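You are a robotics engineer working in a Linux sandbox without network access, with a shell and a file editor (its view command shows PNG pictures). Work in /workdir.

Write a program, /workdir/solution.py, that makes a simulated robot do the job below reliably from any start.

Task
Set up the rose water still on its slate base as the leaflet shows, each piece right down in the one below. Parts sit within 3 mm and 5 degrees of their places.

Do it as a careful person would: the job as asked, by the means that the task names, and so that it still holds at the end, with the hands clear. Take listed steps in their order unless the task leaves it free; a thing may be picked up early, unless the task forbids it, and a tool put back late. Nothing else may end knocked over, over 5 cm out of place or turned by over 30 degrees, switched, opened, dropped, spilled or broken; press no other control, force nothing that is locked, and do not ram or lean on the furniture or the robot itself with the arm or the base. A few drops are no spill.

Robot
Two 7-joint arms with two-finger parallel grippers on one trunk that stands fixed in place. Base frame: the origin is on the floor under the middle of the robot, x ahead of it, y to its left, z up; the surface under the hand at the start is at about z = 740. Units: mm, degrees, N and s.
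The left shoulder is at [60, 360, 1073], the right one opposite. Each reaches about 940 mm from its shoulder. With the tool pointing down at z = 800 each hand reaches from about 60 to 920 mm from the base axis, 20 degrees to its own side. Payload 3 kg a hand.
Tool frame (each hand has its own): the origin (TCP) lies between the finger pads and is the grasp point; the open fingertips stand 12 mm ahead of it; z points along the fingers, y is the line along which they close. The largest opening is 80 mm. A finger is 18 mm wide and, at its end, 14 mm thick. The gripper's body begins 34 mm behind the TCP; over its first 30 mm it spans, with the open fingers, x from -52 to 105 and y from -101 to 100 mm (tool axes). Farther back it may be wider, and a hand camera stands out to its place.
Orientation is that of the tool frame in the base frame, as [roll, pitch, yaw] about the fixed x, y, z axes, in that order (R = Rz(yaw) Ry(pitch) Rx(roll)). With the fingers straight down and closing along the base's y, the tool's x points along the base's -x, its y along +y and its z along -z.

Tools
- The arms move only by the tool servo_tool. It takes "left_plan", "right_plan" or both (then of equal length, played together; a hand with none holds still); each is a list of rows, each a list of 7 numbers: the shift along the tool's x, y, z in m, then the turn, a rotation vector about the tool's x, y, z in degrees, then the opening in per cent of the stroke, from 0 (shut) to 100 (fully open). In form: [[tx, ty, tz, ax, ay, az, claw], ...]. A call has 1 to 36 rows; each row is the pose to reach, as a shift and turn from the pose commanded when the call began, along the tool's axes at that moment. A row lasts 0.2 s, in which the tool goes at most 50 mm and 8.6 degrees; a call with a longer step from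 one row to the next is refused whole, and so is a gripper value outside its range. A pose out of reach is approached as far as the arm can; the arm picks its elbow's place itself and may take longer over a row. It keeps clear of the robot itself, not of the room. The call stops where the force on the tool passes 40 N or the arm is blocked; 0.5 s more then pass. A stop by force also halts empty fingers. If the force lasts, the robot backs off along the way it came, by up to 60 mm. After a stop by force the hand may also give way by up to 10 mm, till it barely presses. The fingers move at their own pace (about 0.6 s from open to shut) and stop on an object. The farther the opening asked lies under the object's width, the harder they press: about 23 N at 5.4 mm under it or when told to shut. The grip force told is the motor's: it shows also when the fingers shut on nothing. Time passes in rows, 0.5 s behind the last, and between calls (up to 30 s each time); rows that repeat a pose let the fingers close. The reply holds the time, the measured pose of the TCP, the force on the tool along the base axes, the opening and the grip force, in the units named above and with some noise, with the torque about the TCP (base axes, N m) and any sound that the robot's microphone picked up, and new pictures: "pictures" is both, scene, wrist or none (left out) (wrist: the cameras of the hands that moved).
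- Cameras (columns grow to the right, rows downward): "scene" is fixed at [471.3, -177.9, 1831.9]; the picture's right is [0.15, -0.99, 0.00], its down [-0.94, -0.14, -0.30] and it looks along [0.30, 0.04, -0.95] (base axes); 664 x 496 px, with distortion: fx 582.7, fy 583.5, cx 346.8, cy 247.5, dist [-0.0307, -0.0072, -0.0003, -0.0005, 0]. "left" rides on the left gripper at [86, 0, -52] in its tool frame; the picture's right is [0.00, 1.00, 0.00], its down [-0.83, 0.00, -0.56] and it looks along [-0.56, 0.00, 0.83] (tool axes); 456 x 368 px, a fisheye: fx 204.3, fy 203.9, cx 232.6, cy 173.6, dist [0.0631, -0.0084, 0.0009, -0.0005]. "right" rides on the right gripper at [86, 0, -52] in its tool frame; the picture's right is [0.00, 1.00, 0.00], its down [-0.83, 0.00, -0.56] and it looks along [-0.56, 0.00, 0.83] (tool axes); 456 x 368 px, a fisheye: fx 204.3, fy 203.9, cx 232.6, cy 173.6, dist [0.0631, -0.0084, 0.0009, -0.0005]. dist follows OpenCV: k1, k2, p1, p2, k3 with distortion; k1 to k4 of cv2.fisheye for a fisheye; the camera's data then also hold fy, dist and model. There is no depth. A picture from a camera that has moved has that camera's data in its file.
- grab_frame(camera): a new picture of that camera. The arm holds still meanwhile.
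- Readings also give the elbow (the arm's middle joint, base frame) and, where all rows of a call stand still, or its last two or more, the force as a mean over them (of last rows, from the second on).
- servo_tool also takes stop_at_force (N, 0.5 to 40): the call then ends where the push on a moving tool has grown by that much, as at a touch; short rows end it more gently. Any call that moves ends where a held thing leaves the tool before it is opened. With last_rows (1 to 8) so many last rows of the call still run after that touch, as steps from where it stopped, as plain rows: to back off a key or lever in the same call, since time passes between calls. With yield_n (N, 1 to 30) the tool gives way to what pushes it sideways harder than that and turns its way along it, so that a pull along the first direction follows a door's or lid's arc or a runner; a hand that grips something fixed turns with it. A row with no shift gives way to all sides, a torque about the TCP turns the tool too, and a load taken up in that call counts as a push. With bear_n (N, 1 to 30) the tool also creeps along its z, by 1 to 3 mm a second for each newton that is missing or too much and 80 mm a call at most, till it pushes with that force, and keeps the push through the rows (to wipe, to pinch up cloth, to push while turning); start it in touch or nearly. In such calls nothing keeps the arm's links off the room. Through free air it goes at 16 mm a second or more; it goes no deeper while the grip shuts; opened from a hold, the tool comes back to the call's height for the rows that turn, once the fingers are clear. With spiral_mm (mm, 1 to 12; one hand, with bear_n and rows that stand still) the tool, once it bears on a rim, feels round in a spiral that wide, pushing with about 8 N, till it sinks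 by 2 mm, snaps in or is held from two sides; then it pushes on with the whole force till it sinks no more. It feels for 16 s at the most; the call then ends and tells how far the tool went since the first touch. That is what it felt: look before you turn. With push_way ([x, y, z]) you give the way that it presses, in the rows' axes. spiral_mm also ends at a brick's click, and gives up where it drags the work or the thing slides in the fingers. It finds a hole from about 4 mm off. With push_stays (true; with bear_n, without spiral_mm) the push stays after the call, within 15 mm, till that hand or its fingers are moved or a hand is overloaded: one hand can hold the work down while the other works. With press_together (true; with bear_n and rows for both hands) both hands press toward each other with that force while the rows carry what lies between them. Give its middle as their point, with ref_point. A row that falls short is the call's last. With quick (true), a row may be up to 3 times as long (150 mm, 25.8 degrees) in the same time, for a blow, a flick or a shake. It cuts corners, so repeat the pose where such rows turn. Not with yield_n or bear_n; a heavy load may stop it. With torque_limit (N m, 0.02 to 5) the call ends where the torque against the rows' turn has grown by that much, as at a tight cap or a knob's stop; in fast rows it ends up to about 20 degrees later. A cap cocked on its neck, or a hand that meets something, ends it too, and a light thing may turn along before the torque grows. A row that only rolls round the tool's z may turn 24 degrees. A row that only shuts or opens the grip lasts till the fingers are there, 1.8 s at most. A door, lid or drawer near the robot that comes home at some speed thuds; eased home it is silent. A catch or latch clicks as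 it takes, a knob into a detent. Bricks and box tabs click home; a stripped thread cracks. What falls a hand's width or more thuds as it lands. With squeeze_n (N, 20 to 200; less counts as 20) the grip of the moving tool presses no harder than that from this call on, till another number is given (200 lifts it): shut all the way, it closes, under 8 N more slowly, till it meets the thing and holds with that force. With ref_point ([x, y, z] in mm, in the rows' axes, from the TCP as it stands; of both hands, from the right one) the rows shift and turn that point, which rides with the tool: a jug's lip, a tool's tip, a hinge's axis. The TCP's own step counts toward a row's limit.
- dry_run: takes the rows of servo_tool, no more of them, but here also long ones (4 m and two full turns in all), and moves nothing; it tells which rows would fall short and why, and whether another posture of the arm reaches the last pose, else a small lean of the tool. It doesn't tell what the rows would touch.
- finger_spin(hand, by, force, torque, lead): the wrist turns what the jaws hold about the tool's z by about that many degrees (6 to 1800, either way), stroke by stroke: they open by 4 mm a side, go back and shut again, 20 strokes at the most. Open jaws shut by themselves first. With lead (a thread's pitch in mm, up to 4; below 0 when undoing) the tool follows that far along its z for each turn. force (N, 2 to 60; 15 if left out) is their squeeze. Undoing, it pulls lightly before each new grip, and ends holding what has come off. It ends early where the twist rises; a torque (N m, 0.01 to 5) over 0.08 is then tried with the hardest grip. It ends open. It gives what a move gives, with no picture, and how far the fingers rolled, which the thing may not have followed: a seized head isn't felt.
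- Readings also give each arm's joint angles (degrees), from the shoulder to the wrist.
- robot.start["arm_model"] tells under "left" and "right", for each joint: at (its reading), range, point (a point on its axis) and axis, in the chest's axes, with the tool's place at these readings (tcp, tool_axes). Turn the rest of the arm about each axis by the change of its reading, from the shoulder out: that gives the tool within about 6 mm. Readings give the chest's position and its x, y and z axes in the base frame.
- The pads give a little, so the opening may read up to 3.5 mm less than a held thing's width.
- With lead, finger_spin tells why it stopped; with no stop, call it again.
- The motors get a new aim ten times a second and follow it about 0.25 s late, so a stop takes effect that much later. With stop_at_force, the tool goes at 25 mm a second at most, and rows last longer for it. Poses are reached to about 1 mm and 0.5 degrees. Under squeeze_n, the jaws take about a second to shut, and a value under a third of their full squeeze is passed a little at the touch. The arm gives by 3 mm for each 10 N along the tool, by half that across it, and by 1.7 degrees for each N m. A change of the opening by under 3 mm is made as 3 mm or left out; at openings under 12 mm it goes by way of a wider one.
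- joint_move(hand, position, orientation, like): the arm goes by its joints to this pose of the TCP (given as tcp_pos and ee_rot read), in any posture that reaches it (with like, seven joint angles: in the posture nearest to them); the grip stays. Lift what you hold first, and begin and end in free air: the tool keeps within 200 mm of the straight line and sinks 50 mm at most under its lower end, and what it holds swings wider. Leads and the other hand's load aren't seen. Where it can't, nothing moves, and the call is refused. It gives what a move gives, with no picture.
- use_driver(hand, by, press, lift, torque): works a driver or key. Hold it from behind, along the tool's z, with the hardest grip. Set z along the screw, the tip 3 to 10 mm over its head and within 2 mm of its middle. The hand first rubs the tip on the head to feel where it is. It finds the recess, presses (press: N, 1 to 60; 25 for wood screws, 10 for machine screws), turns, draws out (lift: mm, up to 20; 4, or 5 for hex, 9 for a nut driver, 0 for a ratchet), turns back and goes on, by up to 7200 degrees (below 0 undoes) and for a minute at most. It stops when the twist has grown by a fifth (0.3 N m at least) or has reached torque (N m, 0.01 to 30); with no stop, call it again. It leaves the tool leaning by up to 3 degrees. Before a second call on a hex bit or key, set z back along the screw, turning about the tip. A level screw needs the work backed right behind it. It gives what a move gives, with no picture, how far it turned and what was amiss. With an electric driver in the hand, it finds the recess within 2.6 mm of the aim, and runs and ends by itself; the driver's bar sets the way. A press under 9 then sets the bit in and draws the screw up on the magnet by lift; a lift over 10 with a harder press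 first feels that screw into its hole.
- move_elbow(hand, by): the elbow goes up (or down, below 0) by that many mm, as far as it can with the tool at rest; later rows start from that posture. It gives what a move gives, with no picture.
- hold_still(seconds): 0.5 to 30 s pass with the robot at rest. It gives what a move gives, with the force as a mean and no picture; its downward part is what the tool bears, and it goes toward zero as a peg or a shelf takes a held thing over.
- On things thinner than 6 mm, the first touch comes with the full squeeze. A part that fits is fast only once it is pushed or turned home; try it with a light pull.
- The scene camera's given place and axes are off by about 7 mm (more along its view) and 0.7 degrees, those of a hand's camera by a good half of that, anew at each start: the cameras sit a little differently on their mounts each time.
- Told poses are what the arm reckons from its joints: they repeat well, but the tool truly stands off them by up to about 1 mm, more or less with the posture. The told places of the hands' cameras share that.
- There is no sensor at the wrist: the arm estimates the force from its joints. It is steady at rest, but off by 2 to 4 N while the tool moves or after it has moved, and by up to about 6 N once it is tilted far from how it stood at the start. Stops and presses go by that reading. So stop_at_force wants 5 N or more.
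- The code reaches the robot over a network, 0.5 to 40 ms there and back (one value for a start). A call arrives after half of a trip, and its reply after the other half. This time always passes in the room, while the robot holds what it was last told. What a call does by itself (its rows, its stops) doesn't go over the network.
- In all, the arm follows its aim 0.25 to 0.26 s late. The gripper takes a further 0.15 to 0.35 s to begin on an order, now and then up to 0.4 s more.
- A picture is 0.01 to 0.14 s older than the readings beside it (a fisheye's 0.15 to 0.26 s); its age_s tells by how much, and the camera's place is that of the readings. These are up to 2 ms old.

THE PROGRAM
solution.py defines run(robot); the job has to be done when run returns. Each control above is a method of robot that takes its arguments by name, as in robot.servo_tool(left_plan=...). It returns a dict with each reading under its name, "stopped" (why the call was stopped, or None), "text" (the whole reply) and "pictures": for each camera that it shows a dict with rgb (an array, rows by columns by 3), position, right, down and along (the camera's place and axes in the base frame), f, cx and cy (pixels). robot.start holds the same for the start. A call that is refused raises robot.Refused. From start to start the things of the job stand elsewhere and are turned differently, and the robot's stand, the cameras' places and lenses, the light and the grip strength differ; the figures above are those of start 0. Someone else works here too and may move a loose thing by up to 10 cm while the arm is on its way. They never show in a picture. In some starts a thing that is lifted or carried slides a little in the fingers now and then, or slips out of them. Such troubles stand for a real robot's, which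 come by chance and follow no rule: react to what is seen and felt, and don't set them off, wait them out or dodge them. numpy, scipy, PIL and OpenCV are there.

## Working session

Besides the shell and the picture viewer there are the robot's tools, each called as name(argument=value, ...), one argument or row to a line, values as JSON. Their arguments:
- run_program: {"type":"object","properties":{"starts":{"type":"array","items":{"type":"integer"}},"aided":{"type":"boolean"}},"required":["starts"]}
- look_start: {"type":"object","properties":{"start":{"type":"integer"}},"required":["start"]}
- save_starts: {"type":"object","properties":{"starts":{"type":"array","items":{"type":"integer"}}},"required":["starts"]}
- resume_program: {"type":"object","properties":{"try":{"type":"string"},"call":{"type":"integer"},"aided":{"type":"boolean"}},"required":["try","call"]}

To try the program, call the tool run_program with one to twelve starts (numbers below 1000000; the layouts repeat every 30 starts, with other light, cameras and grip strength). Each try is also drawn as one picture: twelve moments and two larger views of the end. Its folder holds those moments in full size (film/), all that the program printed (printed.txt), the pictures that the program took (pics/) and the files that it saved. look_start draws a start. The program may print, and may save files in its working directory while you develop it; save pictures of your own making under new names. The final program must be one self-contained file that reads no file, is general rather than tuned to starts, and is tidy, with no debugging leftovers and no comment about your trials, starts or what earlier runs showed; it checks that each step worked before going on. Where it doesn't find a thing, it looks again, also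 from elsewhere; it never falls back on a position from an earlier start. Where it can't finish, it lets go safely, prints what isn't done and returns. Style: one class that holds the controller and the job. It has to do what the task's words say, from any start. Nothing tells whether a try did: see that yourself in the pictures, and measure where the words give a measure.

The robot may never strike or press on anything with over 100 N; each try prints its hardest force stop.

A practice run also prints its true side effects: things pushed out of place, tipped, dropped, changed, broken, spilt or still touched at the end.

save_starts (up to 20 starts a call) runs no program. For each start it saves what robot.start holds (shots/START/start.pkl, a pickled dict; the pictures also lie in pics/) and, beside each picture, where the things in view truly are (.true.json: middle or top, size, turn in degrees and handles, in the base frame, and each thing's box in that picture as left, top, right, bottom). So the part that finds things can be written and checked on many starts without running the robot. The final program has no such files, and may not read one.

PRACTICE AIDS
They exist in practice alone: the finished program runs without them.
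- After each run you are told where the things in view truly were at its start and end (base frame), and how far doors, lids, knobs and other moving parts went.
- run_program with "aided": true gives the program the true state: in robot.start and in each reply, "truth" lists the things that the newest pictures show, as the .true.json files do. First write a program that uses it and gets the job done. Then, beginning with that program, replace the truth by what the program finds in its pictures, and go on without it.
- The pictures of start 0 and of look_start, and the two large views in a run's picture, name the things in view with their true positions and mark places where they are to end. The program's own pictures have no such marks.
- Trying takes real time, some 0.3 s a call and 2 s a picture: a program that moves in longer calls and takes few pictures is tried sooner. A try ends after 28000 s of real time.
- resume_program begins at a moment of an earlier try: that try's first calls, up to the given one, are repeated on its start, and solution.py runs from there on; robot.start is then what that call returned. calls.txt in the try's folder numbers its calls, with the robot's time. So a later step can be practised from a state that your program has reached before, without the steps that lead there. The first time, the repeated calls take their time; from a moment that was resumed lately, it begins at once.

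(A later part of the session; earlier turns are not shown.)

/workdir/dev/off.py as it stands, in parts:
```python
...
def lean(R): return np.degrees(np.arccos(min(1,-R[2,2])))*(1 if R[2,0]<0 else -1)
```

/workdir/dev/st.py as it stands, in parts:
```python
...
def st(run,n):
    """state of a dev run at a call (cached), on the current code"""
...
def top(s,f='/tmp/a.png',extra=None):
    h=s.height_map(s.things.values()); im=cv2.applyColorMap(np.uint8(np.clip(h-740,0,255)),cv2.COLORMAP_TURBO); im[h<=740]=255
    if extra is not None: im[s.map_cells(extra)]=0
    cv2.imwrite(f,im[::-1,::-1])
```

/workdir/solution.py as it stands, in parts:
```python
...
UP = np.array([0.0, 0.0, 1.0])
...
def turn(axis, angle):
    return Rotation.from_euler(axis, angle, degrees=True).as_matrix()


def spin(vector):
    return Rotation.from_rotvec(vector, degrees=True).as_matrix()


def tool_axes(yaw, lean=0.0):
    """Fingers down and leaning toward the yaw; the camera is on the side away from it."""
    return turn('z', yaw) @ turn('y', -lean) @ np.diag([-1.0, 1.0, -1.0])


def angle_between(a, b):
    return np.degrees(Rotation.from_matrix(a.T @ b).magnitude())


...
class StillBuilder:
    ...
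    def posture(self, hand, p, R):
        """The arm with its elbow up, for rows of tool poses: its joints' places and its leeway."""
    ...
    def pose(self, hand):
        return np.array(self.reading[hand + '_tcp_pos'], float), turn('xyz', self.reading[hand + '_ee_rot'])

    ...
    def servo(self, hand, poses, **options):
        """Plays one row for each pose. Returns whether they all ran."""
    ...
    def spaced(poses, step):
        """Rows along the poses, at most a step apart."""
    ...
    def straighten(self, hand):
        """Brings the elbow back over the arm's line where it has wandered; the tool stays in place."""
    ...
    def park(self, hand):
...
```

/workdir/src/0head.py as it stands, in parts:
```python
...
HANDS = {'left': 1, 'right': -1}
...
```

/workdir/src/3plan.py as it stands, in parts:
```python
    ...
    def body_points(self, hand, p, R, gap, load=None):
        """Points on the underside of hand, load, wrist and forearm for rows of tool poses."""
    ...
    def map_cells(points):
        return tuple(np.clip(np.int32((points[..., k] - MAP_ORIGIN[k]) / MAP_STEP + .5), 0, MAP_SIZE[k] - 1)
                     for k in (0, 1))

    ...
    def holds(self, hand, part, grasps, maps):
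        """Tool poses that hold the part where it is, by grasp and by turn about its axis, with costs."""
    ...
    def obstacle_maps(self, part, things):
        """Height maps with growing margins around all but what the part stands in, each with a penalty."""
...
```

```bash
cd /workdir; cat src/5job.py
```

```text
    # ---------------------------------------------------------------- taking stock

    def survey(self, height=1000):
        """Pictures of the whole table, by each hand from its own side."""
        views = []
        for hand, side in HANDS.items():
            self.use(hand)
            self.opening[hand] = 80.0
            for x, y in SURVEY:
                if self.travel(hand, (np.array([x, side * y, height], float), tool_axes(0))):
                    views.append(self.look(hand))
        return views

    def calibrate(self, hand, views):
        """Measures how the hand's camera sits, from three sides of the slate. Returns the new views."""
        self.use(hand)
        slate, near = self.things['slate'], []
        way = (slate.p - self.shoulder[hand]) * (1, 1, 0)
        p = self.shoulder[hand] + unit(way) * min(np.linalg.norm(way), 770)
        for yaw in (-75, 0, 75):
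            if self.travel(hand, self.facing(hand, (*p[:2], TABLE + 160), yaw * HANDS[hand])):
                near.append(self.look(hand))
        views = near + self.best_views([v for v in views if v.hand == hand], slate, 2)
        self.fit(views, [slate], [], TURNED, (12, 12, 8, 8, 5), mount=self.mount[hand])
        self.things = self.with_slate(slate.p, slate.R)
        self.fit(views, [self.things[n] for n in ('slate', *RINGS)], [], TURNED, (4, 3, 3, 2, 2),
                 mount=self.mount[hand])
        if self.things['slate'].match < .55:
            raise Setback('the slate was not where it had been seen')
        return near

    def find(self, views, layer, name, stances=None, least=GOOD_MATCH):
        """Enters the thing's best place among the known things, if it is a good one."""
        self.things.pop(name, None)
        for thing in self.search(views, layer, name, list(self.things.values()), stances):
            if thing.match > least:
                self.things[name] = thing
        return self.things.get(name)

    def find_fixtures(self, views):
        """Finds the slate and the leaflets, and with the slate's help calibrates the cameras."""
        layer = self.colour_layers(views)
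        self.things, self.table_end = {}, self.find_table_end(layer)
        if not self.find(views, layer, 'slate', least=.15):
            raise Setback('the slate was not found')
        for k, leaflet in enumerate(self.search(views, layer, 'leaflet', [], keep=4)):
            if k == 0 or (leaflet.match > .5 and abs(leaflet.p[1] - self.things['leaflet'].p[1]) > 450):
                self.things.setdefault('leaflet' if k == 0 else 'other leaflet', leaflet)
        views = views + [view for hand in ('right', 'left') for view in self.calibrate(hand, views)]
        for leaflet in (t for t in self.things.values() if t.name == 'leaflet'):
            self.settle(self.best_views(views, leaflet), leaflet, [], 9)
        return views

    def still_there(self, views, name, least=SURE_MATCH):
        """Tells whether a known thing shows where it stood."""
        if name not in self.things:
            return False
        trial = self.copy(self.things[name])
        self.settle(self.best_views(views, trial), trial, [t for t in self.things.values() if t.name != name], 4)
        self.note('there', trial, self.things[name])
        return trial.match * self.trust(trial, views) > least

    def check_still(self, views, layer):
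        """Follows the slate if it was moved, and strikes off the seated parts that are gone."""
        before = self.things['slate']
        if not self.still_there(views, 'slate'):
            stances = [(TABLE, turn('z', a) @ before.R) for a in range(-80, 81, 5)]
            for slate in self.search(views, layer, 'slate', [], stances):
                if slate.match > GOOD_MATCH:
                    swing = slate.R @ before.R.T
                    for thing in [self.things[name] for name in (*RINGS, *self.seated)]:
                        thing.p, thing.R = slate.p + swing @ (thing.p - before.p), swing @ thing.R
                    self.things['slate'] = slate
        for stack in STACKS:
            for name in (name for name in reversed(stack) if name in self.seated):
                if self.still_there(views, name, least_match(name)):
                    break
                self.seated.remove(name)

    def find_at_seat(self, views, name):
        """Looks for a part that stands in its seat, or askew on it."""
        if not all(seat in RINGS or seat in self.seated for seat in seats_of(name)):
            return False
        target, others = self.seat_pose(name, self.things), [t for t in self.things.values() if t.name != name]
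        views = self.best_views(views, target, 4)
        if name == 'pipe':
            part = self.pipe_pose(views, target, others)
        else:
            trials = [self.thing(name, target.p + share * PARTS[name].depth * UP) for share in (0, .5, 1)]
            part = self.best_pose(views, trials, others, 4)
        self.note('atseat', part, target)
        if part.match > SURE_MATCH:
            self.things[name] = target if self.agree(part, target, 3, 3) else part
            self.things[name].match = part.match
        return part.match > SURE_MATCH

    def find_block(self, views, layer):
        cooler = self.things.get('coil cooler')
        if not cooler or abs(cooler.p[2] - TABLE - COOLER_IN_BLOCK) > 1:
            return self.find(views, layer, 'cooler block')
        trials = [self.thing('cooler block', (*cooler.p[:2], TABLE), turn('z', a)) for a in range(0, 90, 10)]
        for trial in trials:
            self.fit(self.best_views(views, trial), [trial], [cooler], (1, 1, 0, 0, 0, 10))
        self.things['cooler block'] = max(trials, key=lambda t: t.match)
        return self.things['cooler block']

    def find_loose_things(self, views, layer):
        """Looks for all that is neither seated nor still where it stood. Returns the names of these."""
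        lost = {name: self.things.get(name) for name in FINDING_ORDER
                if name not in self.seated and not self.still_there(views, name)}
        self.things = {name: thing for name, thing in self.things.items() if name not in lost}
        for name, before in lost.items():
            if name == 'cooler block':
                found = self.find_block(views, layer)
            elif name in self.pressed_home and self.find_at_seat(views, name):
                continue
            else:
                found = self.find(views, layer, name, least=.2 if name == 'rose' else GOOD_MATCH)
            if found and name == 'pipe':
                self.things['pipe rest'] = self.thing('pipe rest', found.p - PIPE_IN_REST * UP, found.R)
            if before and not found and name not in PARTS:
                self.things[name] = before
            if found:
                self.note('found', found)
        return list(lost)

    def find_fallen(self, views, layer, name):
        """Looks for a part that does not clearly stand upright in all other ways that it can lie."""
        standing = self.things.get(name)
        if not standing or standing.match < SURE_MATCH + .05:
            fallen = self.search_fallen(views, layer, name, [t for t in self.things.values() if t is not standing])
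            if fallen and fallen.match > (standing.match + .05 if standing else GOOD_MATCH):
                self.things[name] = fallen
                self.note('fallen', fallen)

    def take_stock(self, attempt):
        """Looks over the table and finds everything on it."""
        for hand in HANDS if attempt else ():
            self.park(hand)
        views = self.survey(1000 - 45 * (attempt % 3))
        if not self.calibrated:
            views = self.find_fixtures(views)
            self.calibrated = True
        layer = self.colour_layers(views)
        self.check_still(views, layer)
        for name in self.find_loose_things(views, layer):
            if attempt and name in RESTING_TILTS:
                self.find_fallen(views, layer, name)
        missing = [name for name in PARTS if name not in self.things]
        if missing:
            raise Setback('not found: ' + ', '.join(missing))

    # ---------------------------------------------------------------- handling

    def agree(self, thing, other, distance, tilt):
        """Tells whether two poses of a thing lie within so many mm and degrees."""
        return (np.linalg.norm(self.centre(thing) - self.centre(other)) < distance
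                and thing.R[:, 2] @ other.R[:, 2] > np.cos(np.radians(tilt)))

    def reach_for(self, hand, part, tool):
        """Brings the open fingers round the part, after a look from above. Returns that view."""
        planned = self.copy(part)
        self.use(hand)
        self.opening[hand] = min(80.0, GRIPS[part.name].width + FINGER_PLAY)
        self.go(hand, tool)
        view = self.look(hand)
        self.settle([view], part, self.scenery(), 8)
        self.note('hover', part, planned)
        if part.match < GOOD_MATCH:
            part.p, part.R = planned.p, planned.R
            self.misses.append(planned)
            raise Setback(f'the {part.name} is not where it was')
        swing = part.R @ planned.R.T
        p, R = part.p + swing @ (tool[0] - planned.p), swing @ tool[1]
        above = np.r_[p[:2], self.pose(hand)[0][2]]
        rows = self.spaced([self.pose(hand), (above, R)], 8) + self.spaced([(above, R), (p, R)], 4)
        if not self.servo(hand, rows, stop_at_force=8) and np.linalg.norm(self.pose(hand)[0] - p) > 2:
            if not self.shift(hand, p - self.pose(hand)[0], 1.5, stop_at_force=8):
                self.shift(hand, 60 * UP, 10)
                raise Setback(f'the hand met something on its way down to the {part.name}')
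        return view

    def take(self, hand, part, tool):
        """Grips the part with the tool pose planned for it, and measures how it sits in the fingers."""
        grip, point = GRIPS[part.name], (tool[0] - part.p) @ part.R
        views = [self.reach_for(hand, part, tool), self.look(hand)]
        trial = self.copy(part)
        self.settle(views[1:], trial, [t for t in self.scenery() if t is not part], 6)
        self.note('low', trial, part)
        if trial.match < FAINT_MATCH:
            self.shift(hand, 60 * UP, 10)
            raise Setback(f'the {part.name} was gone when the fingers came down')
        planned = self.copy(part)
        if is_upright(part):
            self.fit(views, [part], self.scenery(), STANDING, (6, 5, 4, 3, 2, 2),
                     mount=self.mount[hand], mount_slack=MOUNT_PLACE)
        self.set_jaws(hand, 0, squeeze_n=grip.squeeze)
        p, R = self.pose(hand)
        part.p = part.p + R[:, 1] * ((p - part.p - part.R @ point) @ R[:, 1])
        self.fit([self.look(hand)], [part], self.scenery(), GRIPPED, (4, 3, 2, 2), frame=(p, R))
        self.note('grip', part, planned)
        if abs(self.gap(hand) - grip.width + 1) > 4:
            self.set_jaws(hand, grip.width + FINGER_PLAY + 6)
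            self.shift(hand, 60 * UP, 10)
            raise Setback(f'the fingers did not close on the {part.name}')
        self.hold(hand, part)
        self.origin = self.copy(part), self.pose(hand)

    def let_go(self, hand):
        width, self.held = self.gap(hand), None
        self.set_jaws(hand, width + FINGER_PLAY + 1)
        self.shift(hand, 50 * UP, 10)

    def measure_load(self, views):
        """Measures how the part sits in the fingers now; it may have slid down or tipped in them."""
        hand, part = self.held.hand, self.held.part
        (p, R), best = self.pose(hand), None
        for tilt in (0, 7, -7, 15, -15, 25, -25):
            swing = spin(tilt * R[:, 1])
            for drop in range(0, 22, 3):
                trial = self.thing(part.name, p + swing @ (part.p - p) - drop * UP, swing @ part.R)
                if part.name == 'pipe':
                    self.slide(views[-1:], trial, [], 12, 1.5, trial.R.T[:1])
                self.fit(views, [trial], [], IN_HAND, (5, 3, 2, 2), frame=(p, R))
                trial.cost = .002 * drop + .004 * abs(tilt) - trial.match
                best = cheapest([best, trial])
            if best.match > (PIPE_MATCH if part.name == 'pipe' else least_match(part.name)) + .07:
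                break
        self.note('load', best, part)
        if best.match > least_match(part.name):
            part.p, part.R = best.p, best.R
            self.hold(hand, part)

    def measure_seat(self, name, views):
        """Measures the piece, or for the pipe the two pieces, that the part goes into."""
        for seat in (self.things[n] for n in seats_of(name)):
            trial = self.copy(seat)
            self.settle(views, trial, [t for t in self.things.values() if t is not seat], 4)
            self.note('seat', trial, seat)
            if trial.match < least_match(seat.name):
                raise Setback(f'the {seat.name} is not where it was')
            seat.p = trial.p

    def post_watcher(self, hand, thing):
        """Sets the hand where its camera sees the thing's flat side."""
        middle, way = self.centre(thing), self.centre(thing) - self.shoulder[hand]
        yaws = [np.degrees(np.arctan2(way[1], way[0])) - HANDS[hand] * a for a in (0, 20, 40)]
        for yaw in sorted(yaws, key=lambda a: max(.6, abs(turn('z', a)[:, 0] @ thing.R[:, 0]))):
            self.opening[hand] = 80.0
            if self.travel(hand, (middle - 290 * turn('z', yaw)[:, 0] + 50 * UP, tool_axes(yaw, 24))):
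                return
        raise Setback(f'the {hand} hand found no place to watch from')

    def watch(self, hand):
        """A picture by the watching hand, lined up with the parts of the still as they were measured."""
        view, still = self.look(hand), [self.things[name] for name in PARTS if name in self.seated]
        view.mount = view.mount.copy()
        self.fit([view], still[2:], still, FIXED, (4, 3, 2, 2), mount=view.mount)
        self.note('watch %s' % (view.mount - self.mount[hand]).round(1))
        return view

    def tool_for(self, target, lift):
        """The tool pose that holds the load in line with the target, so far above it."""
        part, (p, R) = self.held.part, self.pose(self.held.hand)
        if part.shape.round:
            swing = np.degrees(np.cross(part.R[:, 2], target.R[:, 2]))
        else:
            swing = Rotation.from_matrix(target.R @ part.R.T).as_rotvec(degrees=True)
        swing = spin(swing * (np.linalg.norm(swing) > .5))
        return target.p + lift * UP + swing @ (p - part.p), swing @ R

    def bring(self, target, lift):
        hand = self.held.hand
        goal = self.tool_for(target, lift)
        over = np.r_[goal[0][:2], max(goal[0][2], self.pose(hand)[0][2])], goal[1]
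        self.servo(hand, self.spaced([self.pose(hand), over], 8) + self.spaced([over, goal], 4), stop_at_force=8)

    def press_down(self, target, force=6):
        """Lowers the load till it bears on something. Returns how far it then stands above the target."""
        part = self.held.part
        self.shift(self.held.hand, target.p - 6 * UP - part.p, 1, stop_at_force=force)
        return part.p[2] - target.p[2]

    def insert(self, hand, part, tool):
        """Carries the held part to its seat and sets it right down in it."""
        name, depth, side_views = part.name, PARTS[part.name].depth, []
        for side in (1, -1):
            if self.travel(hand, (tool[0] + side * 62 * tool[1][:, 1] * (1, 1, 0) + (depth + 30) * UP, tool[1])):
                side_views.append(self.look(hand))
        self.go(hand, (tool[0] + (depth + 24) * UP, tool[1]))
        if name == 'pipe':
            self.post_watcher(OTHER_HAND[hand], part)
        for nudge in NUDGES:
            views = [self.look(hand)]
            if name == 'pipe':
                self.measure_seat(name, side_views + views)
                self.measure_load(views + [self.watch(OTHER_HAND[hand])])
            else:
                self.measure_load(views)
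                self.measure_seat(name, side_views + views)
            target = self.seat_pose(name, self.things)
            target.p += turn('z', bearing(-tool[1][:, 0])) @ (*nudge, 0)
            self.bring(target, depth + 5)
            short = self.press_down(target)
            self.note('press', part, target)
            if 1.5 < short and abs(short - depth) > 2:
                short = self.press_down(target, 10)
                self.note('press2', part, target)
            if name == 'pipe' and short < 3.5:
                self.measure_load([self.look(hand), self.watch(OTHER_HAND[hand])])
                short = np.linalg.norm(part.p - target.p) if self.agree(part, target, 3.5, 3) else depth / 2
            if short < -4:
                raise Setback(f'the {name} met no seat')
            if short < min(3.5, depth / 2):
                self.pressed_home.append(name)
                return
            self.shift(hand, max(8, depth + 14 - short) * UP, 4)
        raise Setback(f'the {name} did not go into its seat')

    def sits_right(self, part, hand):
        """Tells whether a part that was let go stands upright where it was pressed home."""
        views, others = [self.look(hand)], [t for t in self.scenery() if t is not part]
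        target, trial = self.seat_pose(part.name, self.things), self.copy(part)
        if part.name == 'pipe':
            views.append(self.watch(OTHER_HAND[hand]))
            trial = self.pipe_pose(views, part, others)
        else:
            self.fit(views, [trial], others, LOOSE, (6, 4, 3, 2, 2))
        self.note('placed', trial, target)
        ray = unit(self.centre(target) - views[-1].p)
        trial.p -= ray * np.clip((self.centre(trial) - self.centre(target)) @ ray, -4, 4)
        part.p, part.R = np.r_[part.p[:2], target.p[2]], target.R
        doubt = 1 + .5 * (self.pressed_home.count(part.name) - 1)
        return trial.match > least_match(part.name) and self.agree(trial, target, 3.5 * doubt, 4.5 * doubt)

    def transfer(self, plan):
        """Takes a part and puts it in its seat or, if the plan has a target, on the table there."""
        hand, part = plan.hand, plan.part
        self.note('plan', part, plan)
        self.take(hand, part, plan.take)
        self.shift(hand, 16 * UP, 4)
        if plan.target:
            self.go(hand, (plan.put[0] + 30 * UP, plan.put[1]))
            self.set_down(plan.target)
            return
        self.insert(hand, part, plan.put)
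        self.let_go(hand)
        if not self.sits_right(part, hand):
            del self.things[part.name]
            raise Setback(f'the {part.name} does not sit right')
        self.seated.add(part.name)

    def set_down(self, place):
        """Stands the held part at a place close below it."""
        hand, part = self.held.hand, self.held.part
        if part.shape.round:
            self.measure_load([self.look(hand)])
        self.bring(place, 16)
        if self.press_down(place) > 3:
            self.press_down(place, 10)
        self.let_go(hand)
        part.p[2], part.R = place.p[2], place.R

    def shift_slate(self, plan):
        """Draws the slate a little nearer by its large ring."""
        hand = plan.hand
        self.take(hand, self.things['large ring'], plan.take)
        self.held, start = None, self.pose(hand)
        goal = start[0] + plan.put[0] - plan.take[0], plan.put[1]
        self.servo(hand, self.spaced([start, goal], 3), stop_at_force=25)
        self.let_go(hand)
        view, trials = self.look(hand), []
        ring = plan.target.p + plan.target.R @ RINGS['large ring']
        for angle in range(-24, 25, 3):
            R = turn('z', angle) @ self.things['slate'].R
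            trials.append(self.thing('slate', ring - R @ RINGS['large ring'], R))
            self.settle([view], trials[-1], [], 8)
        slate = max(trials, key=lambda t: t.match)
        self.note('shift', slate, plan.target)
        self.things = self.with_slate(slate.p, slate.R)

    # ---------------------------------------------------------------- the job

    def remaining(self):
        return [name for name in PARTS if name not in self.seated]

    def build(self):
        if not self.seated and not self.slate_shifted:
            plan = self.plan_slate_shift()
            if plan:
                self.slate_shifted = True
                self.shift_slate(plan)
        for name in self.remaining()[1:]:
            plan = self.plan_part(name)
            if plan and plan.target:
                self.transfer(plan)
        for name in self.remaining():
            for _ in range(4):
                plan = self.plan_next(name)
                if plan is None:
                    raise Setback(f'no way was found to move the {name}')
                self.transfer(plan)
                if name in self.seated:
                    break
            else:
                raise Setback(f'the {name} could not be brought to its seat')

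    def free_hands(self):
        """Puts a held part back where it came from, and opens fingers that have lost theirs."""
        if self.held:
            place, (p, R) = self.origin
            if self.held.part.name == 'pipe':
                self.use(self.held.hand)
            self.go(self.held.hand, (p + 40 * UP, R))
            self.set_down(place)
        for hand in HANDS:
            if self.opening[hand] == 0:
                self.shift(hand, 30 * UP, 10)
                self.opening[hand] = 80.0

    def run(self):
        for attempt in range(9):
            try:
                self.free_hands()
                self.take_stock(attempt)
                self.build()
                break
            except (Setback, self.robot.Refused) as setback:
                print(f'Setback: {setback}.')
                self.note(str(setback))
        try:
            self.free_hands()
            for hand in HANDS:
                self.park(hand)
        except (Setback, self.robot.Refused) as setback:
            print(f'Setback: {setback}.')
        print('remaining', self.remaining())

    def note(self, *a):
        pass
```

```bash
cd /workdir; cat dev/tail.py dev/st.py dev/res.py dev/drop.py dev/slips.py dev/sm.py dev/ed.py; ls; ls tries 2>/dev/null | tail -30
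```

```text
import pickle as _pk, time as _tm
_TN={'tea light':'tea light','stove sleeve':'stove sleeve','boiler':'copper boiler','petal column':'petal column','onion head':'onion head','bottle':'rose water bottle','coil cooler':'coil cooler','pipe':'swan neck pipe'}
class _Rec:
    def __init__(s,robot):
        s._r=robot; s.start=robot.start; s.Refused=robot.Refused; s.f=open('rec.pkl','wb'); s.log=open('log.txt','w'); _pk.dump(dict(robot.start),s.f); s.n=0; s.pics=0
    def __getattr__(s,name):
        def call(**kw):
            r=getattr(s._r,name)(**kw); s.n+=1; s.pics+=name=='grab_frame'
            _pk.dump((name,kw,dict(r)),s.f); s.f.flush()
            if r.get('stopped') and 'as much as was asked' not in r['stopped']: print('   call',s.n,str(r['stopped'])[:150],file=s.log,flush=True)
            return r
        return call
class _Dbg(StillBuilder):
    def note(s,tag,a=None,b=None):
        if a is None: print('%3d/%2d %4.0fs !! %s'%(s.robot.n,s.robot.pics,s.reading['time_s'],tag),file=s.robot.log,flush=True); return
        if tag=='plan' and not hasattr(s,'_w'): s._w=1; _pk.dump(({k:(t.name,t.p,t.R) for k,t in s.things.items()},s.table_end),open('world.pkl','wb'))
        r=s.robot; f=lambda v:'['+' '.join('%.1f'%x for x in v)+']'
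        if tag=='plan':
            R=b.take[1]; line='%s %s lean %.0f cost %.1f yaw %.0f->%.0f %s'%(f(a.p),b.hand,np.degrees(np.arccos(min(1,-R[2,2])))*(1 if R[2,0]<0 else -1),b.cost,s.posture(b.hand,*b.take).yaw,s.posture(b.hand,*b.put).yaw,f(b.target.p) if b.target else '')
        elif b is None: line='%s m%.2f axis %s'%(f(a.p),a.match,f(a.R[:,2]*57.3))
        else:
            d=Rotation.from_matrix(a.R@b.R.T).as_rotvec(degrees=True) if not a.shape.round else np.degrees(np.cross(b.R[:,2],a.R[:,2]))
            line='d%s r%s m%.2f n%d'%(f(a.p-b.p),f(d),a.match,getattr(a,'seen',0))
            if tag in('placed','grip'): line+=' at'+f(a.p)
            if tag=='grip': line+=' gap %.1f %.1f F %.0f %.0f'%(s.gap('left'),s.gap('right'),s.reading['left_gripper_force'],s.reading['right_gripper_force'])
            if tag.startswith('press') and not s.reading['stopped']: line+=' NOSTOP'
        print('%3d/%2d %4.0fs %-6s %-6s %s'%(r.n,r.pics,s.reading['time_s'],a.name[:6],tag,line),file=r.log,flush=True)
def run(robot):
    t=_tm.process_time(); r=_Rec(robot); b=_Dbg(r)
    try: b.run()
    finally: print('cpu %.0f'%(_tm.process_time()-t),{h:m.round(2).tolist() for h,m in b.mount.items()},file=r.log,flush=True)
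from rep import *
import os
def st(run,n):
    """state of a dev run at a call (cached), on the current code"""
    d='/workdir/runs/'+run; f='/tmp/st_%s_%d.pkl'%(run,n)
    if not os.path.exists(f):
        code=open(d+'/solution.py').read(); ns={}; cwd=os.getcwd(); os.chdir('/tmp'); exec(code,ns)
        r=Rep(d,n); r.pics=0; r.log=open('/dev/null','w'); b=ns['_Dbg'](r); ns['print']=lambda *a,**k:None
        try: b.run()
        except Stop: pass
        os.chdir(cwd)
        pickle.dump(dict(mount={h:m.tolist() for h,m in b.mount.items()},table_end=float(b.table_end),seated=list(b.seated),opening=b.opening,shoulder={h:m.tolist() for h,m in b.shoulder.items()},
          things={k:(t.name,t.p.tolist(),t.R.tolist()) for k,t in b.things.items()},pressed=b.pressed_home,shifted=b.slate_shifted),open(f,'wb'))
    S=pickle.load(open(f,'rb')); s=new(); s.mount={h:np.array(m) for h,m in S['mount'].items()}; s.shoulder={h:np.array(m) for h,m in S['shoulder'].items()}
    s.table_end=S['table_end']; s.seated=set(S['seated']); s.pressed_home=S['pressed']; s.things={k:s.thing(a,p,np.array(R)) for k,(a,p,R) in S['things'].items()}
    s.rec=load(d); s.note=lambda *a:None
    return s
def views(s,a,b): return [rview(s,n) for n in range(a,b+1) if s.rec[n][0]=='grab_frame']
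def top(s,f='/tmp/a.png',extra=None):
    h=s.height_map(s.things.values()); im=cv2.applyColorMap(np.uint8(np.clip(h-740,0,255)),cv2.COLORMAP_TURBO); im[h<=740]=255
    if extra is not None: im[s.map_cells(extra)]=0
    cv2.imwrite(f,im[::-1,::-1])
# res.py RUN CALL [extra code]: dev solution that goes on from the state of a run at a call
from rep import *
import os
d='/workdir/runs/'+sys.argv[1]; n=int(sys.argv[2]); f='/tmp/st_%s_%d.pkl'%(sys.argv[1],n)
if not os.path.exists(f):
    code=open(d+'/solution.py').read(); ns={}; os.chdir('/tmp'); exec(code,ns)
    r=Rep(d,n); r.pics=0; r.log=open('/dev/null','w'); b=ns['_Dbg'](r)
    try: b.run()
    except Stop: pass
    st=dict(mount={h:m.tolist() for h,m in b.mount.items()},table_end=float(b.table_end),seated=list(b.seated),opening=b.opening,shoulder={h:m.tolist() for h,m in b.shoulder.items()},
      things={k:(t.name,t.p.tolist(),t.R.tolist()) for k,t in b.things.items()},pressed=b.pressed_home,shifted=b.slate_shifted)
    pickle.dump(st,open(f,'wb'))
st=pickle.load(open(f,'rb')); st['opening']={h:float(v) for h,v in st['opening'].items()}
os.system('/workdir/mk.sh')
open('/workdir/solution.py','a').write('''
_ST=%r
class _Res(_Dbg):
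    def __init__(s,robot):
        robot.start=dict(robot.start); robot.start.setdefault('chest position',[0,0,1073]); robot.start.setdefault('arm_model',{h:{'point':[[0,0,0]]} for h in HANDS})
        super().__init__(robot); s.mount={h:np.array(m) for h,m in _ST['mount'].items()}; s.shoulder={h:np.array(m) for h,m in _ST['shoulder'].items()}
        s.table_end=_ST['table_end']; s.seated=set(_ST['seated']); s.opening=_ST['opening']; s.pressed_home=_ST['pressed']; s.slate_shifted=_ST['shifted']; s.calibrated=True
        s.things={k:s.thing(n,p,np.array(R)) for k,(n,p,R) in _ST['things'].items()}; s._first=True
    def take_stock(s,a):
        if s._first: s._first=False
        else: super().take_stock(a)
_Dbg=_Res
%s
'''%(st,sys.argv[3] if len(sys.argv)>3 else ''))
_DROPS={1:['boiler','coil cooler'],2:['petal column','bottle'],3:['stove sleeve','onion head','boiler'],5:['boiler','bottle','coil cooler'],7:['coil cooler','petal column']}
class _Drop(_Dbg):
    def build(s):
        if not hasattr(s,'_d'):
            s._d=1; rng=np.random.default_rng(int(abs(s.things['slate'].p[1])))
            names=[['boiler','coil cooler'],['petal column','bottle'],['stove sleeve','boiler'],['onion head','coil cooler'],['bottle','boiler']][rng.integers(5)]
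            for name in names:
                part=s.things[name]; now=list(s.things.values())
                heights=s.height_map([t for t in now if t is not part]); room=cv2.distanceTransform(np.uint8(heights<=TABLE),cv2.DIST_L2,5)*2
                spots=[np.array([x,y,TABLE]) for x in range(640,780,20) for y in range(-400,450,20)]
                spots.sort(key=lambda p:-min(110,room[s.map_cells(p)])+np.linalg.norm(p-part.p)/15)
                for spot in spots[:10]:
                    plan=s.plan_transfer(part,s.thing(name,spot),now)
                    if plan: break
                s.take(plan.hand,part,plan.take); s.shift(plan.hand,16*UP,4)
                p,R=s.facing(plan.hand,plan.put[0]+45*UP,rng.uniform(-90,90)); s.go(plan.hand,(p,R))
                p,R=s.pose(plan.hand); p=np.r_[p[:2],plan.put[0][2]+40]
                s.servo(plan.hand,s.spaced([s.pose(plan.hand),(p,R@turn('y',rng.choice([-1,1])*{'stove sleeve':55,'onion head':58,'petal column':50}.get(name,40)))],8))
                s.held=None; s.set_jaws(plan.hand,80); s.shift(plan.hand,80*UP,20); s.note('dropped '+name)
            raise Setback('dropped')
        super().build()
_Dbg=_Drop
# readings round each slip
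from rep import *
import re
for d in sorted(glob.glob('/workdir/runs/01[4-9]_start*')+glob.glob('/workdir/runs/02*_start*')):
    if len(sys.argv)>1 and d.split('/')[-1]<sys.argv[1]: continue
    txt=open(d+'/log.txt').read()
    S=re.findall(r'(\d+)/ *\d+ +\d+s !! the (.*) slipped',txt)
    if S: rec=load(d)
    for n,name in S:
        n=int(n); h='left' if 'left_plan' in rec[n][1] else 'right'
        g=int(re.findall(r'(\d+)/.*%s +grip'%name[:6],txt[:txt.index('%d/'%n)])[-1])
        print(d[-11:],name,'grip at',np.array(rec[g-1][2][h+'_tcp_pos']),'gap %.1f'%rec[g-1][2][h+'_finger_gap'])
        for k in range(max(g+1,n-1),n+1):
            r=rec[k][2]
            if rec[k][0]=='servo_tool': print('    ',k,'t+%.1f'%(r['time_s']-rec[g-1][2]['time_s']),np.array(r[h+'_tcp_pos']),'gap',r[h+'_finger_gap'],'rows',len(rec[k][1][h+'_plan']),str(r['stopped'])[:24],re.findall(r'(?:sound|heard)[^\n]*',r['text'])[:1])
# brief summary of run logs: sm.py prefix [starts]
import sys,glob,re,numpy as np
for d in sorted(glob.glob('/workdir/runs/%s_start*'%sys.argv[1]),key=lambda d:int(d.split('start')[1])):
    st=d.split('start')[1]
    if len(sys.argv)>2 and st not in sys.argv[2:]: continue
    print('==',st)
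    for l in open(d+'/log.txt'):
        l=l.rstrip(); m=re.match(r' *\d+/ *\d+ +\d+s (.{6}) (\w+) +d\[(.*?)\] r\[(.*?)\] m(\S+)',l)
        show='fallen' in l or '!!' in l and 'watch' not in l or 'call' in l
        if m:
            tag=m[2]; D=np.array(m[3].split(),float); R=np.array(m[4].split(),float); q=float(m[5])
            show=(q<.42 and 'stove' not in m[1] and tag not in('there','press','press2','grip')) or q<.3 and tag not in('there','press')
            if tag=='load': show|=np.linalg.norm(D)>2.5 or np.linalg.norm(R)>2
            if tag=='press': show|=abs(D[2])>1.8 or 'NOSTOP' in l
            if tag in('press2','atseat'): show=True
            if tag in('hover','grip','seat','placed','shift'): show|=np.linalg.norm(D)>3.5 or np.linalg.norm(R)>3
        m=re.search(r'plan .* cost (\S+) yaw \S+ (.*)',l)
        if m: show=float(m[1])>6 or bool(m[2].strip())
        if show: print(l[:150])
def sub(f,a,b):
    f='/workdir/'+f; s=open(f).read(); assert s.count(a)==1,(f,a,s.count(a)); open(f,'w').write(s.replace(a,b))
def cut(f,a,b,new):
    """replace from marker a up to (not including) marker b"""
    f='/workdir/'+f; s=open(f).read(); assert s.count(a)==1,(f,a,s.count(a)); i=s.index(a); j=s.index(b,i+1) if b else len(s); open(f,'w').write(s[:i]+new+s[j:])
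H,I,S,P,M,J=['src/%s.py'%n for n in ('0head','1init','2see','3plan','4move','5job')]
dev
layouts.json
mk.sh
pics
runs
shots
solution.py
src
start0
tab.py
```

```bash
cd /workdir/dev; python3 slips.py 2>&1 | cut -c1-170; cat rep.py off.py | head -90; ls ../runs | tail -40 | tr '\n' ' '
```

```text
/014_start1 boiler grip at [664.7 370.4 825.6] gap 58.8
     78 t+1.7 [665.  371.1 841.7] gap 58.8 rows 6 None []
     79 t+3.7 [705.5 286.5 899.6] gap 17.2 rows 18 stopped in row 8 (left h []
/014_start2 onion head grip at [906.9 306.4 801.4] gap 16.2
     106 t+1.7 [907.5 306.8 816.8] gap 16.2 rows 6 None []
     107 t+2.9 [907.7 306.8 847. ] gap 0.0 rows 16 stopped in row 3 (left h []
015_start11 bottle grip at [623.3  14.  795.9] gap 53.3
     220 t+1.8 [622.9  13.3 811.6] gap 53.3 rows 6 None []
     221 t+4.6 [761.3  75.8 853.6] gap 27.4 rows 11 stopped in row 11 (left  []
/015_start8 coil cooler grip at [ 638.3 -162.1  837.3] gap 53.5
     230 t+1.8 [ 638.2 -162.5  852.5] gap 53.5 rows 6 None []
     231 t+3.8 [688.9 -89.9 907.5] gap 0.0 rows 11 stopped in row 7 (right  []
018_start15 petal column grip at [709.2 193.5 774.8] gap 57.2
     129 t+1.7 [709.3 193.2 790.9] gap 57.2 rows 6 None []
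     130 t+3.0 [721.2 169.8 813.5] gap 46.1 rows 18 stopped in row 5 (left h []
018_start15 coil cooler grip at [ 650.7 -283.3  816.9] gap 52.7
     218 t+1.8 [ 650.2 -283.2  833.1] gap 52.7 rows 6 None []
     219 t+4.7 [ 686.9 -115.5  920.9] gap 39.1 rows 28 stopped in row 13 (right []
018_start16 onion head grip at [875.5 144.  801.2] gap 16.4
     120 t+1.9 [875.7 143.8 817.9] gap 16.4 rows 6 None []
     121 t+4.0 [866.1 129.7 925.3] gap 0.0 rows 16 stopped in row 8 (left h ['heard: thud']
018_start17 stove sleeve grip at [631.4  71.  763.4] gap 58.4
     65 t+5.6 [778.8 -36.7 817.7] gap 4.8 rows 8 stopped in row 5 (right  []
018_start18 onion head grip at [697.6 260.4 800.5] gap 16.8
     149 t+1.7 [697.5 260.6 816.1] gap 16.8 rows 6 None []
     150 t+4.5 [745.2 146.1 895.2] gap 0.0 rows 21 stopped in row 11 (left  []
from off import *
class Stop(Exception): pass
def load(d):
    f=open(d+'/rec.pkl','rb'); out=[]
    while True:
        try: out.append(pickle.load(f))
        except EOFError: return out
class Rep:
    class Refused(Exception): pass
    def __init__(s,d,stop=10**9):
        s.rec=load(d); s.start=s.rec[0]; s.n=0; s.stop=stop
    def __getattr__(s,name):
        def call(**kw):
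            if s.n>=s.stop or s.n+1>=len(s.rec): raise Stop()
            s.n+=1; nm,k,r=s.rec[s.n]
            if nm!=name: print('diverged at',s.n,nm,name); raise Stop()
            return r
        return call
def state(d,stop):
    """state of the run's own code at a call, moved onto the current class"""
    ns={}; code=open(d+'/solution.py').read(); exec(code[:code.index('import pickle as _pk')],ns)
    r=Rep(d,stop); b=ns['StillBuilder'](r)
    try: b.run()
    except Stop: pass
    s=new()
    for k in ('mount','table_end','seated','reading','opening','shoulder'): setattr(s,k,getattr(b,k))
    s.things={k:s.thing(t.name,t.p,t.R) for k,t in b.things.items()}
    s.held=b.held
    if s.held: s.held.part=s.things[s.held.part.name]
    s.rec=r.rec
    return s
def rview(s,n):
    nm,kw,g=s.rec[n]; h=kw['camera']
    while n>0 and s.rec[n][0]=='grab_frame': n-=1
    r=s.rec[n][2] if n else s.rec[0]
    return s.make_view(h,g['pictures'][h],(np.array(r[h+'_tcp_pos']),turn('xyz',r[h+'_ee_rot'])),r[h+'_finger_gap'])
import sys,pickle,json,time,glob
import numpy as np, cv2
from scipy.spatial.transform import Rotation as Rot
np.set_printoptions(precision=2,suppress=True,linewidth=170)
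src=''.join(open(f).read() for f in sorted(glob.glob('/workdir/src/[0-8]*.py')))
exec(src)
L=json.load(open('/workdir/layouts.json'))
TN={'tea light':'tea light','stove sleeve':'stove sleeve','boiler':'copper boiler','petal column':'petal column','onion head':'onion head','bottle':'rose water bottle','coil cooler':'coil cooler','pipe':'swan neck pipe','slate':'slate base','cooler block':'cooler block','leaflet':'leaflet','glass dome':'glass dome','rose':'rose head','pipe rest':'pipe rest'}
def new():
    return StillBuilder(Record(start=pickle.load(open('/workdir/shots/0/start.pkl','rb'))))
def lv(s,f,h=None):
    d=pickle.load(open(f,'rb')); r=d['read']; h=h or ('right' if 'right' in f.split('/')[-1] else 'left')
    v=s.make_view(h,d['pic'],(np.array(r[h+'_tcp_pos']),Rot.from_euler('xyz',r[h+'_ee_rot'],degrees=True).as_matrix()),r[h+'_finger_gap']); v.truth=d['truth']; return v
def draw(s,v,things,sc=2,others=None,crop=None):
    im=cv2.resize((255*(v.picture['rgb'][:,:,::-1]/255.)**0.7).astype(np.uint8),None,fx=sc,fy=sc,interpolation=cv2.INTER_CUBIC)
    for t in things:
        for u in s.edges(v,t,things if others is None else others)[1]: cv2.circle(im,tuple(np.int32(np.round((u+.5)*sc-.5))),1 if sc>2.5 else 0,(0,255,0),-1)
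    if crop is not None:
        u=np.int32(s.project(v,crop[0])*sc);k=int(crop[1]*sc)
        im=cv2.copyMakeBorder(im,k,k,k,k,0)[u[1]:u[1]+2*k,u[0]:u[0]+2*k]
    return cv2.rotate(im,cv2.ROTATE_180)
def tile(ims,cols):
    h=max(i.shape[0] for i in ims);w=max(i.shape[1] for i in ims)
    M=np.zeros((h*((len(ims)+cols-1)//cols),w*cols,3),np.uint8)
    for k,i in enumerate(ims): M[k//cols*h:k//cols*h+i.shape[0],k%cols*w:k%cols*w+i.shape[1]]=i
    return M

def world(s,k):
    T=L[str(k)];W={}
    for n,tn in TN.items():
        t=T.get(tn)
        if t is None: continue
        R=turn('z',t['yaw']);p=np.array([*t['centre'][:2],t['foot_top_z'][0]],float)
        if n=='leaflet': p-=96*R[:,1]
        if n=='rose': p[2]=740
        W[n]=s.thing(n,p,np.eye(3) if s.shapes[n].round else R)
    for n,o in RINGS.items(): W[n]=s.thing(n,W['slate'].p+W['slate'].R@o)
    W['pipe rest']=s.thing('pipe rest',W['pipe'].p-[0,0,12],W['pipe'].R)
    sh=T['plate block']['centre'][1]-400 if 'plate block' in T else T['name plate']['centre'][1]-400 if 'name plate' in T else 200
    W.setdefault('glass dome',s.thing('glass dome',[800,455+sh,740]));W.setdefault('rose',s.thing('rose',[650,505+sh,740]))
    s.table_end=max(-680,-775+sh)
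    return W
def lean(R): return np.degrees(np.arccos(min(1,-R[2,2])))*(1 if R[2,0]<0 else -1)
009_start4 009_start5 009_start6 009_start7 009_start8 009_start9 010_start4 011_start1 011_start25 012_start1 012_start10 012_start2 012_start25 012_start4 012_start6 012_start7 012_start9 013_start2 014_start0 014_start1 014_start2 014_start3 014_start4 014_start5 014_start6 014_start9 015_start11 015_start12 015_start13 015_start8 016_start8 017_start8 018_start0 018_start14 018_start15 018_start16 018_start17 018_start18 018_start19 018_start4 
```

```bash
cd /workdir/dev; cat > t1.py <<'E'
from st import *
s=st('018_start16',143)
for k,t in s.things.items(): print(k,t.p)
part=s.things['onion head']; things=list(s.things.values())
grasps=[g for g in s.part_grasps[part.name]]
maps=s.obstacle_maps(part,things)
for hand in HANDS:
    p,R,c,y=s.holds(hand,part,grasps,[])
    fine=np.isfinite(c)
    print(hand,fine.sum())
    if not fine.any(): continue
    pts=s.body_points(hand,p[fine],R[fine],31); cells=s.map_cells(pts); pen=maps[0][0][cells]-pts[...,2]
    idx=np.argwhere(fine)
    for k in np.argsort(pen.max(1))[:8]:
        j=pen[k].argmax(); print(' lean %.0f yaw %.0f pen %.0f at'%(lean(R[fine][k]),y[fine][k],pen[k].max()),pts[k,j],'local',(pts[k,j]-p[fine][k])@R[fine][k])
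top(s)
E
python3 t1.py; grep -n "" ../runs/018_start17/log.txt | sed -n '18,50p' | cut -c1-140
```

```text
slate [771.88 -63.95 740.  ]
leaflet [947.75 525.49 740.  ]
other leaflet [ 993.53 -254.59  740.  ]
small ring [781.51  -9.81 756.  ]
large ring [ 759.85 -128.11  756.  ]
boiler [780.85  -9.36 793.  ]
coil cooler [ 666.27 -405.92  740.  ]
petal column [782.18  -9.37 875.  ]
pipe [ 796.54 -340.48  752.  ]
pipe rest [ 796.54 -340.48  740.  ]
stove sleeve [781.53 -10.48 756.  ]
tea light [781.43 -10.35 756.  ]
bottle [ 601.15 -117.91  740.  ]
glass dome [801.3  456.09 740.  ]
cooler block [ 630.16 -285.26  740.  ]
onion head [870.99  79.02 740.  ]
rose [656.01 502.9  740.  ]
left 53
 lean 30 yaw -54 pen 21 at [783.68  26.25 842.34] local [ -22. -102.  -34.]
 lean 24 yaw 9 pen 59 at [801.43   8.52 874.27] local [  46.   -54.5 -100. ]
 lean -24 yaw -171 pen 59 at [799.66  16.83 874.27] local [ -46.   46. -100.]
 lean 30 yaw 7 pen 68 at [794.44   7.04 865.49] local [  46.   -54.5 -100. ]
 lean -30 yaw -173 pen 68 at [792.68  15.35 865.49] local [ -46.   46. -100.]
 lean -30 yaw -162 pen 68 at [800.81  15.76 865.49] local [ -46.     29.25 -100.  ]
 lean 24 yaw -2 pen 76 at [811.25  -1.5  857.12] local [ 32.   -80.53 -75.  ]
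 lean -24 yaw -182 pen 76 at [811.25  -1.5  857.12] local [-32.    80.53 -75.  ]
right 0
18: 50/20   88s small  seat   d[0.0 1.8 0.0] r[-0.0 0.0 -0.0] m0.64 n285
19: 52/20   93s tea li press  d[1.2 -0.2 1.2] r[0.0 -0.2 0.0] m0.51 n49
20: 55/21   96s tea li placed d[-0.3 -0.2 1.5] r[0.1 -0.0 0.0] m0.86 n75 at[771.1 -27.9 757.5]
21: 55/21   96s stove  plan   [631.7 70.0 740.0] right lean 6 cost 0.2 yaw 36->36 
22: 57/22   99s stove  hover  d[-0.2 1.6 -0.0] r[-0.0 -0.0 -0.0] m0.73 n233
23: 59/23  106s stove  low    d[0.3 0.1 0.0] r[-0.0 0.0 -0.0] m0.61 n92
24: 61/24  108s stove  grip   d[-0.3 -0.3 0.0] r[0.0 0.0 0.0] m0.66 n57 at[631.1 71.2 740.0] gap 80.0 58.4 F 0 31
25:   call 65 stopped in row 5 (right hand): the held thing left the tool; the commanded pose is now the measured one
26: 65/25  114s !! the stove sleeve slipped out of the fingers
27: 85/33  140s slate  there  d[-0.4 0.1 -0.0] r[-0.0 -0.0 0.3] m0.70 n602
28: 85/33  140s tea li there  d[-1.3 -1.5 0.0] r[-0.0 -0.0 0.0] m0.47 n148
29: 85/33  140s boiler there  d[0.4 0.5 -0.0] r[-0.0 -0.0 -0.0] m0.70 n629
30: 85/33  140s coil c there  d[-0.7 -0.4 -0.0] r[0.0 -0.0 0.0] m0.53 n538
31: 85/33  140s onion  there  d[-1.0 0.6 0.0] r[0.0 0.0 -0.0] m0.56 n574
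32: 85/33  140s rose   there  d[-0.4 0.3 0.0] r[-0.0 0.0 -0.0] m0.31 n183
33: 85/33  140s petal  there  d[-0.2 0.0 -0.0] r[-0.0 -0.0 0.0] m0.61 n988
34: 85/33  140s pipe   there  d[-2.4 1.3 -0.0] r[-0.0 -0.0 -0.6] m0.60 n600
35: 85/33  140s stove  there  d[4.1 1.3 0.0] r[-0.0 -0.0 -0.0] m0.20 n619
36: 85/33  140s bottle there  d[-0.7 1.6 -0.0] r[0.0 -0.0 0.0] m0.52 n509
37: 85/33  140s glass  there  d[0.2 0.0 -0.0] r[-0.0 -0.0 0.0] m0.52 n750
38: 85/33  140s cooler there  d[-0.1 -0.9 0.0] r[-0.0 -0.0 0.2] m0.52 n245
39: 85/33  140s rose   found  [655.0 501.1 740.0] m0.31 axis [0.0 0.0 57.3]
40: 85/33  140s stove  fallen [796.6 -164.0 792.9] m0.40 axis [-53.1 21.5 0.0]
41: 85/33  140s stove  plan   [796.6 -164.0 792.9] left lean 42 cost 21.2 yaw -26->-51 [580.0 80.0 740.0]
42: 88/34  165s stove  hover  d[-0.7 3.7 0.0] r[-0.4 -0.9 -0.2] m0.37 n219
43: 88/34  165s !! the stove sleeve is not where it was
44:107/42  190s slate  there  d[-0.8 -0.5 -0.0] r[-0.0 -0.0 0.3] m0.57 n579
45:107/42  190s tea li there  d[-1.1 -1.1 0.0] r[0.0 0.0 -0.0] m0.42 n198
46:107/42  190s boiler there  d[0.2 0.1 -0.0] r[0.0 0.0 0.0] m0.59 n656
47:107/42  190s coil c there  d[0.4 0.3 0.0] r[-0.0 0.0 0.0] m0.52 n454
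48:107/42  190s onion  there  d[-0.4 -0.7 -0.0] r[-0.0 -0.0 0.0] m0.56 n596
49:107/42  190s rose   there  d[0.4 0.8 0.0] r[-0.0 -0.0 0.0] m0.27 n114
50:107/42  190s petal  there  d[-0.1 -0.3 -0.0] r[-0.0 -0.0 0.0] m0.56 n891
```

View /tmp/a.png

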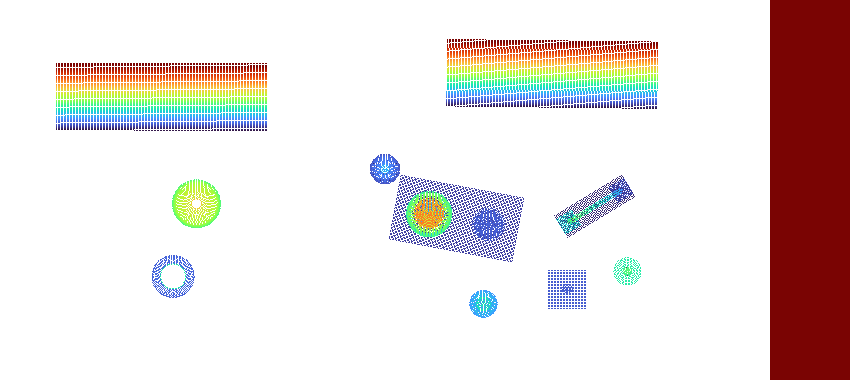

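```bash
cd /workdir; cat src/[0-8]*.py > solution.py; cat >> solution.py <<'E'
def run(robot):
    s=StillBuilder(robot); h='left'
    print([ [round(x) for x in r] for r in robot.start['arm_model'][h]['range']])
    s.park('right')
    for rad,z,out in ((850,900,25),(750,880,10),(750,880,35),(620,870,0),(620,870,35),(620,870,-30)):
      for sg in (1,-1):
        yaw=-30; p=s.shoulder[h]*(1,1,0)+turn('z',yaw)[:,0]*rad+z*UP
        R0=tool_axes(yaw,out)
        s.servo(h,s.spaced([s.pose(h),(p,R0)],30)); s.straighten(h)
        line=''
        for side in (15,25,35,45):
            R=spin(sg*side*turn('z',yaw)[:,0])@R0
            s.servo(h,s.spaced([s.pose(h),(p,R)],10))
            j=np.array(s.reading[h+'_joint angles']); q,Q=s.pose(h)
            line+=' | %d(%.0f) e%.0f/%.0f j3 %.0f j5 %.0f j6 %.0f j7 %.0f el%.0f'%(sg*side,s.posture(h,p,R).sideways,np.linalg.norm(q-p),angle_between(Q,R),j[2],j[4],j[5],j[6],s.reading[h+'_elbow'][2])
        print(rad,out,line)
        s.servo(h,s.spaced([s.pose(h),(p,R0)],20))
E
```

```text
(no output)
```

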